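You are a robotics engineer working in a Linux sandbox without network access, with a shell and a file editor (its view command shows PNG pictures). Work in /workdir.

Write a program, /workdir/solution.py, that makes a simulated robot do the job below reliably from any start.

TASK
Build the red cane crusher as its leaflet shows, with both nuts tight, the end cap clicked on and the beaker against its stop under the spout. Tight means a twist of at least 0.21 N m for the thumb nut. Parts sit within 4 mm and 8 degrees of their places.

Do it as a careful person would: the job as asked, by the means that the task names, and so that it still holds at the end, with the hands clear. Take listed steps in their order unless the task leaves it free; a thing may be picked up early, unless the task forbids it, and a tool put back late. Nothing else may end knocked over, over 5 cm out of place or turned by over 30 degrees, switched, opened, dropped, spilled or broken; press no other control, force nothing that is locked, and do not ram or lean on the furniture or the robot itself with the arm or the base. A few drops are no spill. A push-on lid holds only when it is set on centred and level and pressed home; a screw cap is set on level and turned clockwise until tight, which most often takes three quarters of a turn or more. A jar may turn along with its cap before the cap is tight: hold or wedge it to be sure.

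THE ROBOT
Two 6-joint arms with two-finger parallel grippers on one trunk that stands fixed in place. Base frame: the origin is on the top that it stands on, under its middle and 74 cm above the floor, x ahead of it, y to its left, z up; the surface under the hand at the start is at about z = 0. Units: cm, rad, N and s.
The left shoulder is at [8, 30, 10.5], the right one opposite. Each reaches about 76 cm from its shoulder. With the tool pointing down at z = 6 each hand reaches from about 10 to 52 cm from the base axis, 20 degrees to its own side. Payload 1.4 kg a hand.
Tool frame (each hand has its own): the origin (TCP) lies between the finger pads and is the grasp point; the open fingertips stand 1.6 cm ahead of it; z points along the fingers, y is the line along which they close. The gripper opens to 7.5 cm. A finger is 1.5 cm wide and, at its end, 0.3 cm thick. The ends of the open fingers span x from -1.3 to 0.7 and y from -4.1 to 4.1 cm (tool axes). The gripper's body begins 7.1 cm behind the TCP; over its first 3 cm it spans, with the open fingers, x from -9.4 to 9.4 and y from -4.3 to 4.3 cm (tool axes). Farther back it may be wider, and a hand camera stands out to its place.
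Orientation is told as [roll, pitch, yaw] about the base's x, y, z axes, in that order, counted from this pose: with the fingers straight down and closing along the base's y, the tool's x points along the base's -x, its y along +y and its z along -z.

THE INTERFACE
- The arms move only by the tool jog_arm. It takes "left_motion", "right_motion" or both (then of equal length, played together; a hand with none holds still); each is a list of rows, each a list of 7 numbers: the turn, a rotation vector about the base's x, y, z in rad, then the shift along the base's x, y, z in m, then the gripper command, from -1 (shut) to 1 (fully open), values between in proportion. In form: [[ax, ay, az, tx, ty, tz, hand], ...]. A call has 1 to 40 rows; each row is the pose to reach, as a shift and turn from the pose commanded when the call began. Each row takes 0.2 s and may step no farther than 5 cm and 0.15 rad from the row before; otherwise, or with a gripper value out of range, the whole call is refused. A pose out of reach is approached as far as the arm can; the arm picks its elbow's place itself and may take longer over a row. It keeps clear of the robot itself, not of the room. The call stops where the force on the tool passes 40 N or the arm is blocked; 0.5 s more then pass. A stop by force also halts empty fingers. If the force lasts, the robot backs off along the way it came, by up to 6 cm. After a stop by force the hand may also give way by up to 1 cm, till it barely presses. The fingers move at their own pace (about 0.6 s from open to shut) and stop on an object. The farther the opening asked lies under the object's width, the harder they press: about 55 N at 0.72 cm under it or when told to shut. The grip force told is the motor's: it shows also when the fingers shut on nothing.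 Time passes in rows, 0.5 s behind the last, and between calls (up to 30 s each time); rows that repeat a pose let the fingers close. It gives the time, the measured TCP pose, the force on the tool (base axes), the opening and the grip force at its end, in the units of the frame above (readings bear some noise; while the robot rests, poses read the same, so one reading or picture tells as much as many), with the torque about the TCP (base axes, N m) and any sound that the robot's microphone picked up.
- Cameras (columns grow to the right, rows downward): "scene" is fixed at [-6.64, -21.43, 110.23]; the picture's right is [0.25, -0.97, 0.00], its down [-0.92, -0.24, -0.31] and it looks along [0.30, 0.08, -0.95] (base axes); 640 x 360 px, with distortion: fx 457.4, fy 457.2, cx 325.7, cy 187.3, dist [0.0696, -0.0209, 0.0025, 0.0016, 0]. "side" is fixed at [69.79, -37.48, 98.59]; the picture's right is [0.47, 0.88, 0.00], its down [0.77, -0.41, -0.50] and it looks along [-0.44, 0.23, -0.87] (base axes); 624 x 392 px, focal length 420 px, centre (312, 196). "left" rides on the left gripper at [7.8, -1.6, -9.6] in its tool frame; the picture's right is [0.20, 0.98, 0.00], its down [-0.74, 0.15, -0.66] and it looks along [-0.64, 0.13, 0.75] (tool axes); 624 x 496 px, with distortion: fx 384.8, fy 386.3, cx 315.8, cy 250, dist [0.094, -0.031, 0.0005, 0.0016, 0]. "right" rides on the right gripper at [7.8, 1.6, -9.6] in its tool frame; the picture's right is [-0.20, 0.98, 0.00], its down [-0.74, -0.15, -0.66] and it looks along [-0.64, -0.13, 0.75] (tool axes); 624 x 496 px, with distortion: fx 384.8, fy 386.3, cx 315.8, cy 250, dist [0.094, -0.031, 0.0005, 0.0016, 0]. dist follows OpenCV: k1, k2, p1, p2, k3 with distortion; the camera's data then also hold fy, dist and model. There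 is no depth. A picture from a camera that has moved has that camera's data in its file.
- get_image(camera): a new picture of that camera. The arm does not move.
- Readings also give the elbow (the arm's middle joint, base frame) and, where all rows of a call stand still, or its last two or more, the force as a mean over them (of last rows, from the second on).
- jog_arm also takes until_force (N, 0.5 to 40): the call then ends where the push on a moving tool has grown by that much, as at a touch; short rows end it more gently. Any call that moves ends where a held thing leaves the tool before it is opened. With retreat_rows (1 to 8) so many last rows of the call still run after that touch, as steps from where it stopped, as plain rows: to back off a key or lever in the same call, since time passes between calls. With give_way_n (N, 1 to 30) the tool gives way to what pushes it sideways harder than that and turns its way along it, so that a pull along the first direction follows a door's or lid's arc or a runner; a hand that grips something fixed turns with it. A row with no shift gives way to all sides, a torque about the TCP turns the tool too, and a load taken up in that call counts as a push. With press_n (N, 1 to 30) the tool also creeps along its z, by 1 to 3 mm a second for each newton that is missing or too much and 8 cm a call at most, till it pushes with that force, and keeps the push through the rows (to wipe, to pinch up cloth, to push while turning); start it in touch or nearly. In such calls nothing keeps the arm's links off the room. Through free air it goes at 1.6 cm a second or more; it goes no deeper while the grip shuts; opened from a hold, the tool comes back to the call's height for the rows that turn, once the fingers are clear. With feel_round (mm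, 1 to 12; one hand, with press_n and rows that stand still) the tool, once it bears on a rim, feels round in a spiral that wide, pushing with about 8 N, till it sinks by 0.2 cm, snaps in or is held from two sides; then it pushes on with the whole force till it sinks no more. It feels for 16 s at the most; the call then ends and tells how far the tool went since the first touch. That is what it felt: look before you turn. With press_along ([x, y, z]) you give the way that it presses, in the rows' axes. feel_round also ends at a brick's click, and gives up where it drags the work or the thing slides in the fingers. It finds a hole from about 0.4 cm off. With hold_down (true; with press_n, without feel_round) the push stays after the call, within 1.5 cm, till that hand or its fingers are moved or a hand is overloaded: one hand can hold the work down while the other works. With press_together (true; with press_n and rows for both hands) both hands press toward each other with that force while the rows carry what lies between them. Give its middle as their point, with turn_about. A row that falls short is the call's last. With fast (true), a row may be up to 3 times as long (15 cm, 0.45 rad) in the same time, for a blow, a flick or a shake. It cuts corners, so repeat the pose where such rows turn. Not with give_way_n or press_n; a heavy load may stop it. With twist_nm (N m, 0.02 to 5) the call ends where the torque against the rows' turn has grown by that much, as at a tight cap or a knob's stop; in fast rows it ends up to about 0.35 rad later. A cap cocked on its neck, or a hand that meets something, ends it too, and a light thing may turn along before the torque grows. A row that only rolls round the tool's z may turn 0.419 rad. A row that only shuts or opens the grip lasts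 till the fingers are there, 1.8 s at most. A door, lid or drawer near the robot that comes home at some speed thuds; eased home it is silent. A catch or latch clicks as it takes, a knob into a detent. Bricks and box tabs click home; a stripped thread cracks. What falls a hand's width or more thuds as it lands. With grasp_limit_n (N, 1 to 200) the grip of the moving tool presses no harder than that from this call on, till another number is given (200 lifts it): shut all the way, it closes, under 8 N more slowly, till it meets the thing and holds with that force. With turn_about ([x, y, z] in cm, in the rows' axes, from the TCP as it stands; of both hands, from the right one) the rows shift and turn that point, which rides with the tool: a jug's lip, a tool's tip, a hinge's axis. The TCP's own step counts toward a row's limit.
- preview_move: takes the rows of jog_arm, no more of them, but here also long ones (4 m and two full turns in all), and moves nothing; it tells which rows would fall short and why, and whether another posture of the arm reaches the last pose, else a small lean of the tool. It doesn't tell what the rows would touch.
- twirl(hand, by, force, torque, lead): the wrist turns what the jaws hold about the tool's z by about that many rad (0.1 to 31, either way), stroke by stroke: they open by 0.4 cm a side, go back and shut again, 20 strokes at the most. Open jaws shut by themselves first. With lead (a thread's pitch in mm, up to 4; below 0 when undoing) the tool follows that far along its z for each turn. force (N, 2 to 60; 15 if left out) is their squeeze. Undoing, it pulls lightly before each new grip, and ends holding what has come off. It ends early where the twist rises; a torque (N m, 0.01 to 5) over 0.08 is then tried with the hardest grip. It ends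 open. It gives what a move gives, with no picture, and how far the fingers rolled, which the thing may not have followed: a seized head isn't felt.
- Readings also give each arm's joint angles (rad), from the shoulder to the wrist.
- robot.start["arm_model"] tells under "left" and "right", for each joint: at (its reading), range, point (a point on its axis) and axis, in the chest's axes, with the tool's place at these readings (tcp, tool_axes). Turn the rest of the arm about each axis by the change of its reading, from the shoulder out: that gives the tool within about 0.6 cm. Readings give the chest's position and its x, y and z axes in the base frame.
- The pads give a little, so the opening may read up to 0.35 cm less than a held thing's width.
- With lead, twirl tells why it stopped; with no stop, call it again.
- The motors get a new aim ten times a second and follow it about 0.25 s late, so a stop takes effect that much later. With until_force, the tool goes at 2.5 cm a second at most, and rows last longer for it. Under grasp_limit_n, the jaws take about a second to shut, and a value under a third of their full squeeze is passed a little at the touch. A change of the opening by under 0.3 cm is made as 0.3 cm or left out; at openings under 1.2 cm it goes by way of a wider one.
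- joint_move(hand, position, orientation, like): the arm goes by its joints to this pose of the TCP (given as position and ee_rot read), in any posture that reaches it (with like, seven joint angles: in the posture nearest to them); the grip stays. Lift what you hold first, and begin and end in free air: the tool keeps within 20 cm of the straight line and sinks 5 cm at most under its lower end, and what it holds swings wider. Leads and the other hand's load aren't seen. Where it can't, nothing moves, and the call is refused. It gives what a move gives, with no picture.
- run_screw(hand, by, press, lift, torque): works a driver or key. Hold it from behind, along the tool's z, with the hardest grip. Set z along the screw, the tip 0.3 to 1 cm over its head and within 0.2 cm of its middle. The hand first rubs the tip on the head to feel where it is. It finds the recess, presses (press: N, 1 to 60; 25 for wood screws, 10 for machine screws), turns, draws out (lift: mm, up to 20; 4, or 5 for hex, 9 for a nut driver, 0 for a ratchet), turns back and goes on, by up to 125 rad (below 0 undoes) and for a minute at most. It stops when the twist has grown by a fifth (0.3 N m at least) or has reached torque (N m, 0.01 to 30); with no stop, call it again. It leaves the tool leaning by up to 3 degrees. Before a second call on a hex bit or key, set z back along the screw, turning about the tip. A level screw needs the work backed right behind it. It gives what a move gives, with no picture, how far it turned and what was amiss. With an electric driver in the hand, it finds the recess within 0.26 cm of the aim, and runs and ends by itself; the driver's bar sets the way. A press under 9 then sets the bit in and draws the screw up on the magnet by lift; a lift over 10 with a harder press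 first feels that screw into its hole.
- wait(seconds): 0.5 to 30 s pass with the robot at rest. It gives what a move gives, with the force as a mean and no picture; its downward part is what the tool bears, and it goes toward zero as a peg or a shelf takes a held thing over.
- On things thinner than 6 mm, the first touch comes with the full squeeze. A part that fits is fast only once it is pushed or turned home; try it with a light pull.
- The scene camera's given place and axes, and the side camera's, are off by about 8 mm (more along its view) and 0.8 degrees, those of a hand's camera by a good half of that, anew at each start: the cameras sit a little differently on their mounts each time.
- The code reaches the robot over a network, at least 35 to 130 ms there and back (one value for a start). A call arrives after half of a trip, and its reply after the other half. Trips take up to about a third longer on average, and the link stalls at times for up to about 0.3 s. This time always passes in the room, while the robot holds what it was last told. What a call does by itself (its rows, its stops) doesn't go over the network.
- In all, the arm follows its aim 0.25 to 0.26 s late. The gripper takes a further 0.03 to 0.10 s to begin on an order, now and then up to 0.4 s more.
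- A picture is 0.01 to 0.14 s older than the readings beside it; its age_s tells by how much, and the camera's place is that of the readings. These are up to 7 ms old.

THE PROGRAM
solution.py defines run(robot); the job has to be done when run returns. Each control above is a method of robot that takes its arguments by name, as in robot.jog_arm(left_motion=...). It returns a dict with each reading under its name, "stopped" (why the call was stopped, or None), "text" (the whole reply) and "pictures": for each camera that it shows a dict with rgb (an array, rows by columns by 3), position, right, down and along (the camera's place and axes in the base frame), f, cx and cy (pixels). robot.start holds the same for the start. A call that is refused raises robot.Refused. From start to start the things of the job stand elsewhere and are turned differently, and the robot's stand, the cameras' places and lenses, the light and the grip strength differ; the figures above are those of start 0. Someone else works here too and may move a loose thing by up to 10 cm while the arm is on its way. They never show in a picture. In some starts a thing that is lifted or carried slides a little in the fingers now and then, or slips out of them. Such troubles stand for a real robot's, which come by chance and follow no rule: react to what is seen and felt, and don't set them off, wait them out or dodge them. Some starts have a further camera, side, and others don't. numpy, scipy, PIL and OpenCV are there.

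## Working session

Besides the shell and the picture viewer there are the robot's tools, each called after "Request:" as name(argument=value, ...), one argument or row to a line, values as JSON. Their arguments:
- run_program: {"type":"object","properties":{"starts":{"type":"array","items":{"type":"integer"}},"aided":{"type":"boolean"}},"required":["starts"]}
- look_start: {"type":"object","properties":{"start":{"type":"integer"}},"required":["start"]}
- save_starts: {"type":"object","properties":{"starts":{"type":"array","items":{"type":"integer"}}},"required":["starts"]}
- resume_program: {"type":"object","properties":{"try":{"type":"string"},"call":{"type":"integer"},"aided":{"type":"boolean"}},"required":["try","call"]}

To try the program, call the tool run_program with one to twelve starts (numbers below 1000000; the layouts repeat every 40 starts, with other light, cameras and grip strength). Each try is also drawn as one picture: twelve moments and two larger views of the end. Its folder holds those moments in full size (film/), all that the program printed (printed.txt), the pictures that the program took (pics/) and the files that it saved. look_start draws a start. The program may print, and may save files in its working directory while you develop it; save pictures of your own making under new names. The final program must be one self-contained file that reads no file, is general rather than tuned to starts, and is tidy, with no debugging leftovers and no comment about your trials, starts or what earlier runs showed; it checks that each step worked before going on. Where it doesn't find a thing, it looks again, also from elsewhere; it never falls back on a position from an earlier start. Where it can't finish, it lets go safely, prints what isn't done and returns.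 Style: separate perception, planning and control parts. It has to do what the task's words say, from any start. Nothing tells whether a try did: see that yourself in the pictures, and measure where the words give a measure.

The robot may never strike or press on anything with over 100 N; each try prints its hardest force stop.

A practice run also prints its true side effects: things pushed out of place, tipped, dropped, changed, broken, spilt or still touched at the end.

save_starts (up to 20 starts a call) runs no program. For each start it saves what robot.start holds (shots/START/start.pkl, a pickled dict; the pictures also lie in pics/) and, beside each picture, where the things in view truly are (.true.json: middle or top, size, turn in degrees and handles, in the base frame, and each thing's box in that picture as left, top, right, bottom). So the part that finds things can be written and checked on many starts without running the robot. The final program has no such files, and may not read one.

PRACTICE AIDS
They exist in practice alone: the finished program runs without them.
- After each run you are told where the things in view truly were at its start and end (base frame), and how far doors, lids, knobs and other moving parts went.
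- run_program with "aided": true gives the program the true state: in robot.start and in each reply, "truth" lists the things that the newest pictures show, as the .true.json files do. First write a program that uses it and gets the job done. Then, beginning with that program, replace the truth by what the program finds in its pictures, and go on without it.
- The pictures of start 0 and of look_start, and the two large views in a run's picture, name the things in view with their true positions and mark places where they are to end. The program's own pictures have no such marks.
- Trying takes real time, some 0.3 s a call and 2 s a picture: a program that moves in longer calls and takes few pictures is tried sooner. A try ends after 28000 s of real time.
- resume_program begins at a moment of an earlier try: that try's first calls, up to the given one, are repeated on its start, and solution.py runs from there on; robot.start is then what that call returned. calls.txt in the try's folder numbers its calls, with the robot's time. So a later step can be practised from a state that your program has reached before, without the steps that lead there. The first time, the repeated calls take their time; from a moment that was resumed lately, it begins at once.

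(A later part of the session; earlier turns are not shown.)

```bash
cd /workdir; ls; wc -l src/*.py; cat mk.sh; cat dev/devrun.py
```

```text
__pycache__
bak
build
dev
fk.sh
keep.sh
lg.sh
mk.sh
mont.py
pics
runs
shots
solution.py
src
start0
tmp
tr.sh
   214 src/a_geom.py
   163 src/b_arm.py
   282 src/c_shape.py
   290 src/d_sight.py
   146 src/e_calib.py
   486 src/f_find.py
   166 src/g_track.py
   233 src/h_path.py
   405 src/h_plan.py
   159 src/i_drive.py
   140 src/j_hands.py
   170 src/j_scout.py
   377 src/k_work.py
   196 src/l_build.py
  3427 total
#!/bin/bash
# mk.sh FILE : dev build; the sources, the dev driver and FILE in one file
cd /workdir
(echo "import os;os.environ['OMP_NUM_THREADS']='1';os.environ['OPENBLAS_NUM_THREADS']='1'"; cat src/*.py; echo; cat dev/devrun.py; echo "log=devlog;cv2.setNumThreads(1);np.set_printoptions(precision=2,suppress=True,linewidth=200)"; cat $1) > solution.py
python3 -m py_compile solution.py
import sys,pickle,time,os,importlib.util,traceback,glob
LOG=open('log.txt','w')
def devlog(*a):
    if isinstance(a[0],str) and not a[0]: return
    if isinstance(a[0],str) and a[0]=='TROUBLE' and not isinstance(a[1],Trouble): print('TRACE',traceback.format_exc(),file=LOG)
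    print(*[np.round(x,2) if isinstance(x,(np.ndarray,float)) else x for x in a],file=LOG,flush=True)
class Spy:
    """counts calls, keeps the metadata of pictures"""
    def __init__(s,r): s.r=r;s.start=r.start;s.Refused=r.Refused;s.n=0;s.last=r.start;s.meta=[];s.drive=None;s.rec=[];s.truth=r.start.get('truth')
    def __getattr__(s,k):
        f=getattr(s.r,k)
        def call(**a):
            r=f(**a);s.n+=1
            if k=='get_image':
                c=a['camera'];s.truth=r.get('truth');s.meta.append(dict(n=s.n,cam=c,lens={x:y for x,y in r['pictures'][c].items() if x!='rgb'},last={x:y for x,y in s.last.items() if x not in('pictures','truth','text','arm_model')},truth=r.get('truth')))
                pickle.dump(s.meta,open('meta.pkl','wb'))
            else:
                s.last=r
                odd=[(x,r[x]) for x in r if not x.startswith(('left_','right_','time_s','text','pictures','truth','chest','head')) and r[x] and 'joints allow' not in x and 'stops so far' not in x and 'stopped in' not in x]
                if odd: devlog('  !',s.n,k,odd)
            return r
        return call
def which_start(robot):
    p=np.r_[robot.start['left_position'],robot.start['right_position']]
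    T=pickle.load(open('/workdir/tmp/startpos.pkl','rb'));return min(T,key=lambda s:norm(T[s]-p))
def unpack_scene(d):
    K={k.name:k for k in COUNTS};S=Scene(Part(BASE,Frame(d['base'],None)),d['wood'] if isinstance(d['wood'],tuple) else tuple(tuple(d['wood'][h]) for h in HANDS))
    S.boards=[(BOARDS[k],Frame(a,None)) for k,a in d['boards']];S.stands=[(STAND,Frame(a@pose((-2.5*(k>0)*('v2' not in d),0,0)),None)) for k,a in enumerate(d['stands'])];S.clutter=[Solid(*c) for c in d['clutter']]
    S.parts=[Part(K[n],Frame(grounded(S,K[n],a),doubt(3*DEG,.2))) for n,a in d['parts']];return S
def dev_setup(robot,H):
    s=which_start(robot);d=pickle.load(open(f'/workdir/tmp/scene{s}.pkl','rb'))
    for h in HANDS:
        t=H.drive.tool(h);az=-SIDE[h]*H.drive.joints(h)[0]
        H.drive.play(h,H.drive.line(h,nudged(t,np.r_[-0.45*heading(az+np.pi/2),-2,0,13]),step=2))
    for h in HANDS: H.arms[h].values=d['values'][h].copy()
    H.scene=unpack_scene(d);H.unseen=[];H.floor=0.;devlog('start',s,os.getcwd());return s
NPIC=[0]
def snap(outlines,part):
    """drawn outlines, one panel a picture"""
    ims=[];name=part.kind.name[:3];centre=part.middle() if part.kind in(PLATE,CRANK) else part.frame.world()[:3,3];half=max(4.5,min(12,1.2*part.kind.shape.size))
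    for p in dict.fromkeys(o.picture for o in outlines):
        if centre is None: c,k=p.size/2,1.
        else: c,dep=p.project(centre);k=250/(half*p.focal[0]/dep)
        A=np.array([[-k,0,250+k*c[0]],[0,-k,250+k*c[1]]]);im=cv2.warpAffine((255*(p.rgb[:,:,::-1]/255.)**0.8).astype(np.uint8),A,(500,500),flags=cv2.INTER_CUBIC)
        for o in outlines:
            if o.picture is p and len(o.rows):
                for x in o.lay()[1]@A[:,:2].T+A[:,2]: cv2.circle(im,tuple(np.round(x*16).astype(int)),11,(255,255,0),-1,cv2.LINE_AA,4)
        ims.append(im)
    NPIC[0]+=1;devlog('  v%03d'%NPIC[0]);ims and cv2.imwrite('v%03d_%s.jpg'%(NPIC[0],name),np.hstack(ims))
REC=[]
def record(drive):
    play=drive.play
    def logged(hand,*a,**k):
        r=play(hand,*a,**k);R=drive.readings
        REC.append(dict(hand=hand,aim=drive.aim[hand].copy(),read=drive.read(hand),f=R[hand+'_ft_force'],m=R[hand+'_moment'],load=drive.load[hand],stop=r,t=R['time_s']));pickle.dump(REC,open('rec.pkl','wb'));return r
    drive.play=logged
def save_state(W,robot,tag):
    """checkpoint for resume_program"""
    S=W.scene;d=W.drive
    part=lambda p:(p.kind.name,p.frame.at,p.frame.cov,SEATS.index(p.seat) if p.seat else None)
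    st=dict(v2=1,values={h:W.arms[h].values for h in HANDS},base=S.base.frame.at,wood=S.wood,boards=[(1 if len(sh.fine)>1 else -1,f.at) for sh,f in S.boards],stands=[f.at for _,f in S.stands],clutter=[(c.at,c.half,c.round) for c in S.clutter],parts=[],
        full=[part(p) for p in S.parts],held={h:part(p) for h,p in W.held.items()},drive={k:getattr(d,k) for k in('aim','lead','push','asked','load','wish','readings','lenses')},more={k:getattr(W,k) for k in('done',) if hasattr(W,k)})
    st['drive']['readings']={k:v for k,v in d.readings.items() if k not in('pictures','truth','arm_model')}
    pickle.dump(st,open('ck_%03d_%s.pkl'%(robot.n,tag),'wb'));devlog('== checkpoint',robot.n,tag,'t=%.0f cpu=%.0f'%(d.readings['time_s'],time.process_time()))
def resume(robot,f):
    st=pickle.load(open(glob.glob('/workdir/runs/'+f+'*.pkl')[0],'rb'));K={k.name:k for k in COUNTS}
    robot.start=dict(st['drive']['readings'],pictures=st['drive']['lenses']);robot.last=robot.start;robot.n=int(f.split('ck_')[1][:3]);W=Builder(robot);S=W.scene=unpack_scene(st)
    for h in HANDS: W.arms[h].values=st['values'][h]
    W.unseen=[];W.floor=0.;vars(W.drive).update(st['drive']);vars(W).update(st['more'])
    S.parts=[Part(K[n],Frame(a,c,S.base.frame if k is not None else None),None if k is None else SEATS[k]) for n,a,c,k in st['full']]
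    W.held={h:Part(K[n],Frame(a,c,Frame(W.drive.tool(h)@W.arms[h].mount(),None))) for h,(n,a,c,k) in st['held'].items()};return W

def dump_scene(W,f):
    S=W.scene
    pickle.dump(dict(v2=1,values={h:W.arms[h].values for h in HANDS},base=S.base.frame.at,wood=S.wood,boards=[(1 if len(sh.fine)>1 else -1,fr.at) for sh,fr in S.boards],stands=[fr.at for _,fr in S.stands],clutter=[(c.at,c.half,c.round) for c in S.clutter],parts=[(p.kind.name,p.frame.at) for p in S.parts]),open(f,'wb'))
def full(robot,ck=None,last=20):
    robot=Spy(robot);t0=time.time();W=resume(robot,ck) if ck else Builder(robot);end='done'
    try:
        if not ck: W.survey();dump_scene(W,'scene.pkl');devlog('missing',[k.name for k in W.scene.missing()])
        for seat in SEATS[W.done:last]:
            save_state(W,robot,'s%02d'%W.done);devlog('real %.0f'%(time.time()-t0));W.persist(seat);W.done+=1
    except Trouble as e: end=str(e)
    except Exception as e: devlog(traceback.format_exc());end=repr(e)
    save_state(W,robot,'end')
    try: W.leave()
    except Exception as e: devlog(traceback.format_exc())
    LOG.flush();T=sum('TROUBLE' in l for l in open('log.txt'))
    print(W.done,end,'' if W.aligned else 'NOT ALIGNED','| %d troubles, %d pics, real %.0f cpu %.0f sim %.0f'%(T,len(robot.meta),time.time()-t0,time.process_time(),W.drive.readings['time_s']))
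```

```bash
cd /workdir; cat src/l_build.py
```

```text
# ======================================================================================================================
# Control: the job
# ======================================================================================================================

class Builder(Worker):
    """Works through the leaflet's steps, checks each, and sets right what goes wrong."""

    def __init__(self, robot):
        super().__init__(robot)
        self.done, self.leg, self.misses = 0, None, 0
        self.turns_left, self.aligned = 8, False

    def build(self):
        self.survey()
        for seat in SEATS:
            self.persist(seat)
            self.done += 1

    def persist(self, seat, patience=15):
        """Does a seat's step, again and again if need be."""
        while True:
            try:
                self.complete(seat)
                break
            except SETBACKS as trouble:
                log("TROUBLE", trouble)
                patience -= 5 if isinstance(trouble, Lost) else 1
                if patience <= 0:
                    raise
                self.recover(seat)
        for arm in self.arms.values():
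            arm.start_afresh()

    def complete(self, seat):
        if seat.kind is CAP and not self.scene.fitted(CRANK_SEAT):
            self.complete(CRANK_SEAT)
        self.fill(seat)
        part = self.scene.fitted(seat)
        if seat.kind is NUT:
            Screwing(self, part).tighten()
        if seat.kind in (CRANK, CAP):
            self.align_crank()
        if seat.kind is CAP and not self.drive.snapped():
            part.loosen(part.frame.world())
            raise Trouble("the end cap is not clicked on")

    def fill(self, seat):
        """Gets a part into a seat, by way of the table where no one hold will do."""
        for _ in range(7):
            if self.scene.fitted(seat):
                return
            if not self.held:
                leg = self.choose_leg(seat)
                log("LEG", SEATS.index(seat), leg.part.kind.name, leg.hand, leg.part.middle(), np.arctan2(-leg.hold[2, 0], -leg.hold[2, 2]) / DEG, leg.grip.point, leg.rest is not None, leg.drag, leg.effort)
                self.leg, self.misses = leg, 0
                self.pick(leg)
            (hand, part), = self.held.items()
            if part.kind is not seat.kind:
                self.put_aside(hand)
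            elif self.leg.drag is not None:
                self.let_go(hand)
                self.withdraw(hand)
            elif self.misses % 3 == 2 or self.leg.grip.slack:
                self.put_aside(hand)
            elif self.leg.rest:
                self.put(hand, [self.leg.rest])
            elif self.leg.then:
                log("PASS", self.leg.then.hand, self.leg.then.grip.point, np.arctan2(-self.leg.then.hold[2, 0], -self.leg.then.hold[2, 2]) / DEG)
                self.hand_over(self.leg.then)
                self.leg, self.misses = self.leg.then, 0
            else:
                Fitting(self, hand, seat).insert()
                self.confirm(part)
        raise Trouble(f"the {seat.kind.name} does not get to its seat")

    def choose_leg(self, seat):
        """The first leg towards a seat. If there is none, one of the parts for it is to be looked at afresh; if that
        does not help, the arms may come nearer to the robot's body, from which the robot itself keeps them."""
        self.retrieve(seat.kind)
        for part in [part for part in self.scene.parts if part.absences > 1 and not part.seat]:
            log("ABSENT", part.kind.name, part.middle())
            self.forget(part)
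            self.retrieve(part.kind)
        try:
            return plan_leg(self.arms, self.scene, seat)
        except Trouble:
            for part in self.scene.loose(seat.kind)[:1]:
                self.forget(part)
                for arm in self.arms.values():
                    arm.shy[BODY] = max(arm.shy[BODY] - 0.6 * (self.misses > 1), -1.2)
            raise

    def confirm(self, part):
        """Checks that a part sits in its seat. If it does not, it counts as loose or as lost."""
        scene, seat = self.scene, part.seat

        def look_closely():
            self.check_base()
            part.sit(seat, scene.base)
            return find_in_seat(scene, part, self.view(part, (17, 28), 3))

        at = find_in_seat(scene, part, [self.picture(hand) for hand in HANDS])
        if at is None or not sits_well(seat, at):
            at = look_closely()
        if at is None:
            self.forget(part)
            self.retrieve(part.kind)
            if part.kind not in scene.missing():
                raise Trouble(f"the {part.kind.name} has fallen from its seat")
            scene.parts.append(part)
            at = look_closely()
        if at is None:
            self.forget(part)
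            raise Lost(f"the {part.kind.name} is not to be seen in its seat")
        part.loosen(scene.base.frame.at @ at)
        if not sits_well(seat, at):
            raise Trouble(f"the {part.kind.name} does not sit well")
        part.sit(seat, scene.base, 0.25)

    def look_in(self, seat):
        """Looks whether a part that has gone astray has fallen into its seat."""
        scene, part = self.scene, Part(seat.kind, Frame(self.scene.base.frame.at, None))
        part.sit(seat, scene.base)
        scene.parts.append(part)
        try:
            at = find_in_seat(scene, part, self.view(part, (17, 28), 3), 0.55)
        finally:
            scene.parts.remove(part)
        if at is not None:
            scene.parts.append(part)
            self.last_seen = None
            self.confirm(part)

    def align_crank(self):
        """Turns the crank if it does not point as the leaflet shows."""
        scene, crank = self.scene, self.scene.fitted(CRANK_SEAT)
        while True:
            at, seat = find_in_seat(scene, crank, self.view(crank, (22, 34))), crank.seat
            self.aligned = at is not None and abs(yaw_of(at)) < 3.5 * DEG
            if self.aligned or not self.turns_left:
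                return
            self.turns_left -= 1
            if at is not None:
                turn = np.clip(-yaw_of(at), -0.8, 0.8)
                turns = turn_about(carry(scene.base.frame.at, seat.place), rot_about(Z, np.linspace(0, turn, 12)))
                leg = Handling(self.arms, scene, crank).guiding_leg(turns[[0, 6, -1]] @ crank.frame.world())
                log("TURN", turn / DEG, leg.hand, leg.grip.point)
                self.take(leg)
                try:
                    self.drive.play(leg.hand, self.arms[leg.hand].joints_for(turns @ self.drive.tool(leg.hand)))
                finally:
                    self.let_go(leg.hand).sit(seat, scene.base, 0.5)
                self.withdraw(leg.hand)

    def recover(self, seat):
        """Takes stock after a step that failed."""
        if self.tried:
            self.arms[self.tried[0]].failed_in.append(self.tried[1])
        self.tried, self.misses, self.floor = None, self.misses + 1, 0.0
        for hand in HANDS:
            with contextlib.suppress(*SETBACKS):
                if hand in self.held and not self.holds(hand):
                    self.forget(self.let_go(hand))
                self.withdraw(hand)
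        with contextlib.suppress(*SETBACKS):
            self.check_base()
            if seat.kind in self.scene.missing() and not (self.held or self.scene.fitted(seat)):
                self.look_in(seat)
            if seat.kind is CAP and self.scene.fitted(CRANK_SEAT) and not self.scene.fitted(seat):
                self.confirm(self.scene.fitted(CRANK_SEAT))

    def leave(self):
        """Sets down what is held and takes the hands clear."""
        for hand in HANDS * 4:
            with contextlib.suppress(*SETBACKS):
                if hand in self.held and not self.holds(hand):
                    self.forget(self.let_go(hand))
                if hand in self.held:
                    self.put_aside(hand)
            with contextlib.suppress(*SETBACKS):
                self.park(hand)


def run(robot):
    builder = Builder(robot)
    try:
        builder.build()
    except SETBACKS as trouble:
        print(f"Stopped: {trouble}. Not done:", ", ".join(seat.kind.name for seat in SEATS[builder.done:]))
    else:
        if not builder.aligned:
            print("Not done: the crank is not seen to point as the leaflet shows.")
    finally:
        builder.leave()
```

```bash
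cd /workdir; cat src/k_work.py
```

```text
class Worker(Scout):
    """Takes parts up and sets them down, guided by the hands' cameras. `tried` is the hand that last set about such a
    thing, with its posture."""
    tried = None

    def sighted(self, part, picture, span, lying):
        """Corrects the pose of a part, lying or in the air, by a fresh picture. Tells whether that shows it."""
        fit, frame = find_nearby(part, picture, self.scene.screens([part]), span, lying)
        moved = carry(frame.at, part.kind.shape.middle) - part.middle()
        log("sighted", part.kind.name, moved, fit)
        if fit > np.interp(norm(moved), (0.4, 0.9), (0.12, 0.42)):
            part.frame = frame
        return part.frame is frame

    def take(self, leg, alone=True):
        """Shuts a hand on a part in a leg's hold. Unless it is `alone`, the other arm has to stay where it is."""
        part, hand, drive = leg.part, leg.hand, self.drive
        grasp = part.frame.world() @ leg.hold
        self.tried = hand, self.arms[hand].joints_for(grasp)
        opening, back = self.approach(hand, part, leg.grip, grasp)
        self.go(hand, self.arms[hand].joints_for(shifted(grasp, back)), opening, alone)
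        for share, span in ((0.3, 1.0), (0.0, 0.3)):
            before = part.frame.world()
            if not (self.sighted(part, self.picture(hand), span, alone) or part.seat or not alone):
                raise Missed(f"the {part.kind.name} is not where it was")
            grasp = follows(part.kind, before, part.frame.world(), leg.grip.point) @ grasp
            drive.reach(hand, shifted(grasp, share * back))
            if share and drive.force(hand) > 16:
                raise Trouble(f"the hand meets something on its way to the {part.kind.name}")
        log("at grasp", step_between(drive.tool(hand), grasp)[3:])
        if self.pinch(hand, part, leg.grip) > 0.2 and leg.grip.past:
            drive.fingers(hand, max(opening, drive.opening(hand) + 0.5))
            axis = part.frame.world()[:3, 2]
            drive.reach(hand, shifted(grasp, -0.25 * axis * np.sign(axis @ grasp[:3, 2])))
            self.pinch(hand, part, leg.grip)
        self.take_over(hand, part, leg.grip)

    def pick(self, leg):
        shift = way_off(self.scene, leg.part) if leg.drag is None else leg.drag
        try:
            self.take(leg)
        except Missed:
            self.withdraw(leg.hand)
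            self.forget(leg.part)
            raise
        self.drive.load[leg.hand] = leg.part.kind.mass
        self.drive.reach(leg.hand, shifted(self.drive.tool(leg.hand), shift))

    def hand_over(self, leg):
        """Passes a held part to the other hand, which takes it in a leg's hold."""
        drive, part, taker, giver = self.drive, leg.part, leg.hand, OTHER[leg.hand]
        self.check_hold(giver)
        holds = {giver: inverse(self.in_tool(giver)), taker: leg.hold}
        spaces = {hand: Space(self.arms[hand], self.riding(hand), self.scene.solids()) for hand in HANDS}
        self.go(giver, self.arms[giver].joints_for(meeting_pose(spaces, holds, self.rng) @ holds[giver]))
        self.check_hold(giver)
        at, riding = drive.tool(giver) @ self.in_tool(giver), self.held.pop(giver).frame
        part.loosen(at)
        self.scene.parts.append(part)
        try:
            self.take(leg, False)
        except Trouble:
            with contextlib.suppress(Trouble):
                self.withdraw(taker)
            self.scene.parts.remove(part)
            part.frame, self.held[giver] = riding, part
            raise
        drive.load[taker] = part.kind.mass
        drive.relax(giver)
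        drive.fingers(giver, FULL_OPENING)
        drive.reach(giver, drive.tool(giver) @ pose(-5 * Z))
        self.park(giver)

    def check_hold(self, hand, least=0.14):
        """Finds the held part's pose in the fingers; returns the picture that told it."""
        part = self.held[hand]
        if not self.holds(hand):
            raise Trouble(f"the {part.kind.name} has slipped from the fingers")
        picture = self.picture(hand)
        if find_in_hand(part, [picture], self.arms[hand].mount()) < least:
            raise Trouble(f"the {part.kind.name} has shifted in the fingers")
        return picture

    def put(self, hand, rests):
        """Sets the held part down on the table, in the first of the rests that the hand can take it to."""
        drive, arm, kind = self.drive, self.arms[hand], self.held[hand].kind
        self.check_hold(hand, -1.0)
        turns = {0: np.arange(0, 360, 5), 1: np.zeros(1), 12: np.arange(15, 360, 30)}[kind.fold] * DEG
        for let_go, lying in rests:
            with contextlib.suppress(Trouble):
                at = best_pose(arm, self.scene.solids(), self.in_tool(hand), drive.opening(hand) + 0.9,
                               let_go @ spin(turns), (0.1 * Z, 2.5 * Z))
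                break
        else:
            raise Trouble(f"no place to set the {kind.name} down")
        tool = at @ inverse(self.in_tool(hand))
        self.tried = hand, arm.joints_for(tool)
        self.go(hand, arm.joints_for(shifted(tool, 2.5 * Z)))
        drive.reach(hand, shifted(tool, -0.25 * Z), 3.0)
        log("put", step_between(tool, drive.tool(hand))[3:])
        part = self.let_go(hand, 1.4)
        drive.play(hand, [drive.wish[hand]] * 4)
        part.frame.at = lying @ inverse(let_go) @ at if kind.fold else lying
        self.withdraw(hand)
        if not np.allclose(let_go, lying):
            self.forget(part)

    def put_aside(self, hand):
        part = self.held[hand]
        self.put(hand, itertools.chain(rests_for(self.scene, part), topples_for(self.scene, part, self.rng)))


class Fitting:
    """Brings the part that a hand holds into its seat, while the other hand's camera watches."""

    def __init__(self, worker, hand, seat):
        self.worker, self.hand, self.seat = worker, hand, seat
        self.drive, self.scene, self.arm, self.part = worker.drive, worker.scene, worker.arms[hand], worker.held[hand]
        self.out = self.scene.base.frame.at[:3, :3] @ seat.out
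        self.seated, self.watched = None, False
        self.places = (np.array([(x, 0, 0) for x, _ in STUDS]) if seat.kind is PLATE
                       else 0.7 * heading(np.arange(4) * np.pi / 2))

    def mesh_turn(self, at):
        """The least turn with which a gear in a pose meshes with the gear on the long shaft."""
        mate = next((part for part in self.scene.parts if part.kind is GEAR and part.seat
                     and part.seat.shaft is ROLL_SEATS[0]), None)
        if mate is None or self.seat.kind is not GEAR:
            return 0.0
        between = np.arctan2(*(at[:3, 3] - mate.middle())[1::-1])
        return wrap(2 * between - yaw_of(mate.frame.world()) - yaw_of(at) + np.pi / 12, np.pi / 6)

    def posture(self, distance):
        return self.arm.joints_for(shifted(self.seated, distance * self.out))

    def arrive(self):
        """Takes the part to where it waits before the first gate, and the other camera to a view of it."""
        worker, hand, seat = self.worker, self.hand, self.seat
        worker.check_hold(hand)
        turns = np.zeros(1) if seat.kind.fold == 1 else np.arange(96) * np.pi / 48
        poses = self.scene.base.frame.at @ pose(seat.place) @ spin(turns)
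        poses = poses @ spin(np.array([self.mesh_turn(at) for at in poses]))
        at = best_pose(self.arm, self.scene.solids(), worker.in_tool(hand), self.drive.opening(hand), poses,
                       way_in(self.scene, seat))
        self.seated = at @ inverse(worker.in_tool(hand))
        worker.tried = hand, self.posture(seat.gates[0])
        waiting = np.array([self.posture(seat.gates[0] + more) for more in (0.8, 1.1, 1.4, 1.7)])
        merits = worker.space(hand).clearance(waiting, 0.8) + 0.02 * np.arange(4) * (self.arm.room(waiting) > 0.04)
        worker.go(hand, waiting[merits.argmax()])
        self.watch(at)

    def watch(self, at):
        worker, hand, other, seat = self.worker, self.hand, OTHER[self.hand], self.seat
        postures = [self.drive.joints(hand), self.posture(seat.gates[0] / 2), self.posture(seat.drop)]
        middles, radii = (np.concatenate(each) for each in zip(*[worker.balls(hand, q) for q in postures]))
        space = Space(worker.arms[other], hand_balls(other, FULL_OPENING), self.scene.solids(), (middles, radii))
        points = np.concatenate([carry(at, self.places) + (gate + more) * self.out
                                 for gate, more in ((seat.gates[0], 0.8), (seat.gates[0], 0.0), (seat.gates[-1], 0.0))])
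        eye = carry(self.drive.tool(hand), self.arm.mount()[:3, 3])
        for q in side_views(space, self.drive.lenses[other], self.drive.balls(hand), points, eye, self.scene.screens(),
                            self.drive.joints(other), worker.rng):
            with contextlib.suppress(Trouble):
                if travel_between(q, self.drive.joints(other)) > 0.02:
                    worker.go(other, q, FULL_OPENING, tidy=False)
                self.watched = True
                return
        worker.make_room(hand, postures)

    def measure(self, gate):
        """Finds in fresh pictures the tool's pose, as the arm's model has it, in which the part is seated. Tells how
        far the hindmost of the part's places has still to go."""
        part, seat, base = self.part, self.seat, self.scene.base
        pictures = [self.worker.check_hold(self.hand)]
        if self.watched:
            pictures.append(self.worker.picture(OTHER[self.hand]))
        modelled, found = pictures[0].frame.at, find_crusher(self.scene, pictures, part)
        if found[base][0] < 0.3:
            raise Trouble("the crusher is not where it was")
        if self.watched and found[part][0] < 0.55:
            find_in_hand(part, pictures, self.arm.mount(), self.scene.screens())
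            find_crusher(self.scene, pictures, part)
        into_model = modelled @ inverse(pictures[0].frame.at)
        goal = base.frame.at @ pose(seat.place)
        if seat.shaft and gate == seat.gates[0]:
            top = carry(self.scene.fitted(seat.shaft).frame.world(), (seat.place[2] + gate - seat.shaft.place[2]) * Z)
            goal = shifted(goal, (top - goal[:3, 3]) * [1, 1, 0])
        log("off", (at := inverse(goal) @ part.frame.world())[:3, 3], "tilt", at[:2, 2] / DEG, "yaw", yaw_of(at) / DEG)
        move = follows(part.kind, part.frame.world(), goal, (0, 0, 0))
        move = turn_about(goal[:3, 3], rot_about(Z, self.mesh_turn(move @ part.frame.world()))) @ move
        self.seated = into_model @ move @ inverse(into_model) @ self.drive.tool(self.hand)
        places = carry(part.frame.world(), self.places)
        log("to go", (places - carry(move, places)) @ self.out)
        return np.max((places - carry(move, places)) @ self.out)

    def offset(self):
        """How far the part has still to go along its way, and its shift across the way."""
        origin = self.worker.in_tool(self.hand)[:3, 3]
        offset = carry(self.drive.tool(self.hand), origin) - carry(self.seated, origin)
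        return offset @ self.out, offset - (offset @ self.out) * self.out

    def slide(self, distance):
        """Moves the part on to a distance from its seat, a short way at a time, till something stops it."""
        while True:
            aim = max(distance, self.offset()[0] - 1.8)
            self.drive.reach(self.hand, shifted(self.seated, aim * self.out), 3.5)
            log("slide", aim, *self.offset(), self.drive.readings[self.hand + "_ft_force"])
            if aim == distance or self.offset()[0] > aim + 1.0:
                return

    def run_up(self, gate):
        """The distance from the seat at which the hand best sets out for a gate."""
        distances = gate + np.array((0.3, 0.6, 0.9, 1.2) if gate == self.seat.gates[0] else (0.3, 0.6))
        postures = np.array([self.posture(distance) for distance in distances])
        space = Space(self.arm, hand_balls(self.hand, self.drive.opening(self.hand)), self.scene.solids())
        merits = space.clearance(postures, 0.2) + 0.05 * distances * (self.arm.room(postures) > 0.02)
        return distances[merits.argmax()]

    def peck(self, gate, distance, aside):
        """Draws the part back from a gate and moves it on to a distance from its seat, shifted aside."""
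        drive, hand = self.drive, self.hand
        up = drive.line(hand, shifted(self.seated, aside + self.run_up(gate) * self.out), step=0.7)
        down = drive.line(hand, shifted(self.seated, aside + distance * self.out), self.arm.tool(up[-1]), 0.5)
        drive.play(hand, [*up, up[-1], *down])

    def enter(self, gate):
        """Gets the part past one of its seat's gates. After a miss it aims anew, and then a little round about."""
        drive, hand, seat, aside = self.drive, self.hand, self.seat, np.zeros(3)
        low = max(gate - 0.7, seat.drop - 0.2)
        if gate != seat.gates[0]:
            self.slide(gate + 0.5)
        for misses in range(7):
            if misses or gate == seat.gates[0] or seat.kind in (GEAR, PLATE):
                self.measure(gate)
            if misses:
                self.peck(gate, gate + 0.3, 0 * Z)
                aside = 0.15 * (misses > 1) * np.cross(heading(2.5 * misses), self.out) - 0.7 * self.offset()[1]
            self.peck(gate, low, aside)
            if gate - 0.35 <= self.offset()[0] < gate - 0.05:
                drive.reach(hand, shifted(self.seated, aside + (low - 0.35) * self.out), 2.5)
            log("peck", gate, *self.offset(), drive.readings[hand + "_ft_force"], drive.opening(hand))
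            if self.offset()[0] < gate - 0.35:
                plain = not misses and norm(self.offset()[1]) < 0.35 and (seat.kind, gate) != (PLATE, seat.gates[-1])
                if plain or self.measure(gate) < gate - 0.15 and norm(self.offset()[1]) < 0.6:
                    return
            drive.reach(hand, shifted(drive.tool(hand), max(gate + 0.4 - self.offset()[0], 0.2) * self.out), 3.5)
        raise Trouble(f"the {seat.kind.name} does not go in")

    def insert(self):
        """Brings the part into its seat and lets it go. If it does not go in, it is drawn back."""
        worker, seat = self.worker, self.seat
        self.arrive()
        self.drive.sounds.clear()
        try:
            for gate in seat.gates:
                self.enter(gate)
            self.slide(seat.drop - 0.25)
            if seat.kind is CAP and not self.drive.snapped():
                self.press()
        except Trouble as trouble:
            log("  in fitting:", trouble)
            if worker.holds(self.hand):
                self.drive.push[self.hand] = np.zeros(3)
                self.drive.reach(self.hand, shifted(self.seated, (seat.gates[0] + 0.8) * self.out), 3.5)
                raise
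        worker.let_go(self.hand).sit(seat, self.scene.base)
        worker.withdraw(self.hand)

    def press(self):
        """Pushes the part home, harder and harder, till it snaps, the arm is at its limit or the fingers slip."""
        drive, hand = self.drive, self.hand
        for force in range(6, 52, 3):
            before = self.offset()[0]
            drive.push[hand] = -force * self.out
            stopped = drive.play(hand, [self.posture(0.0)] * 3)
            log("press", force, *self.offset(), drive.readings[hand + "_ft_force"], drive.sounds)
            if drive.snapped():
                return
            if stopped or self.offset()[0] < before - 0.8 or norm(self.offset()[1]) > 0.6 + 0.03 * force:
                break
        raise Trouble(f"the {self.seat.kind.name} does not snap on")


class Screwing:
    """Turns a thumb nut down its stud, stroke by stroke, with a leaning hand."""
    OPEN, TWIST = 4.1, 0.42

    def __init__(self, worker, nut):
        self.worker, self.drive, self.scene, self.nut = worker, worker.drive, worker.scene, nut
        self.at = self.scene.base.frame.at @ pose((*nut.seat.place[:2], PLATE_TOP + 0.2))
        solids = self.scene.solids([nut])
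        plans = {hand: longest_stroke(Space(worker.arms[hand], hand_balls(hand, self.OPEN), solids), self.at)
                 for hand in HANDS}
        self.hand = min(plans, key=lambda hand: plans[hand][0])
        self.tools = plans[self.hand][1]
        if self.tools is None:
            raise Trouble("no hand can turn the thumb nut")
        self.arm = worker.arms[self.hand]
        log("stroke", self.hand, 7.5 * (len(self.tools) - 1), np.arccos(-self.tools[0][2, 2]) / DEG, plans[self.hand][0])

    def sight(self):
        """Finds the nut's height over the plate, and sets the stroke about the nut as the hand's camera sees it."""
        picture = self.worker.picture(self.hand)
        modelled, self.nut.frame.cov = picture.frame.at, doubt(np.array([0.5, 0.5, 1]) * DEG, (0.03, 0.03, 0.3))
        find_crusher(self.scene, [picture])
        at = modelled @ inverse(picture.frame.at) @ self.scene.base.frame.at
        shift = carry(at, (*self.nut.seat.place[:2], PLATE_TOP + 0.2)) - self.at[:3, 3]
        self.at, self.tools = shifted(self.at, shift), shifted(self.tools, shift)
        log("nut", shift, self.nut.frame.at[2, 3] - PLATE_TOP)
        return self.nut.frame.at[2, 3] - PLATE_TOP

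    def arrive(self):
        worker, grasp = self.worker, self.tools[len(self.tools) // 2]
        worker.tried = self.hand, self.arm.joints_for(grasp)
        worker.make_room(self.hand, self.arm.joints_for(self.tools))
        back = worker.approach(self.hand, self.nut, NUT.grips[0], grasp)[1]
        worker.go(self.hand, self.arm.joints_for(shifted(grasp, back)), self.OPEN)
        self.sight()
        self.drive.reach(self.hand, self.tools[len(self.tools) // 2])
        self.swing_back()

    def postures(self, step):
        """The stroke's postures, a step of turn apart."""
        turns = -np.arange(0, (len(self.tools) - 1) * np.pi / 24, step)
        return self.arm.joints_for(turn_about(self.at[:3, 3], rot_about(Z, turns)) @ self.tools[0])

    def swing_back(self):
        """Opens the fingers and takes them back to the stroke's start."""
        self.drive.relax(self.hand)
        self.drive.fingers(self.hand, self.OPEN)
        postures = self.postures(7.5 * DEG)
        self.drive.play(self.hand, postures[travel_between(postures, self.drive.joints(self.hand)).argmin()::-1])

    def grip(self):
        self.drive.fingers(self.hand, 2.0)
        if not 2.4 < self.drive.opening(self.hand) < 3.2:
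            self.drive.fingers(self.hand, self.OPEN)
            raise Trouble("the fingers did not get the thumb nut")

    def twist(self):
        return self.drive.readings[f"{self.hand}_moment"][2]

    def run_down(self):
        """Turns the nut till it bears on the plate. Returns the twist that the arm reads when the nut runs free."""
        free, height, turned, stops = [0.05], self.sight(), 0.0, 0
        for _ in range(90):
            self.grip()
            stopped = self.drive.play(self.hand, self.postures((6 if height > 0.25 else 3) * DEG), twist_nm=0.25)
            free += [self.twist()] * (not stopped)
            self.swing_back()
            turned, stops = turned + len(self.tools) * np.pi / 24, stops + 1 if stopped else 0
            if stopped or turned > 2.5 * np.pi:
                before, height, turned = height, self.sight(), 0.0
                if stopped and height < (0.1 if stops < 3 else 0.33):
                    return np.median(free)
                if not stopped and height > max(before - 0.04, 0.3):
                    break
        if height > THREAD - 0.15:
            self.nut.loosen(self.nut.frame.world())
        raise Trouble("the thumb nut does not run down its stud")

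    def tighten(self):
        self.arrive()
        wanted = self.run_down() + self.TWIST
        for _ in range(4):
            self.grip()
            for posture in self.postures(2 * DEG):
                if self.drive.play(self.hand, [posture] * 2) or self.twist() > wanted:
                    break
            twist = self.twist()
            log("twist", twist, wanted)
            self.drive.relax(self.hand)
            self.drive.fingers(self.hand, self.OPEN)
            if twist > wanted:
                self.nut.frame.at, self.nut.frame.cov = pose((*self.nut.seat.place[:2], PLATE_TOP)), doubt(0.01, 0.03)
                return
            self.swing_back()
        raise Trouble("the thumb nut does not get tight")
```

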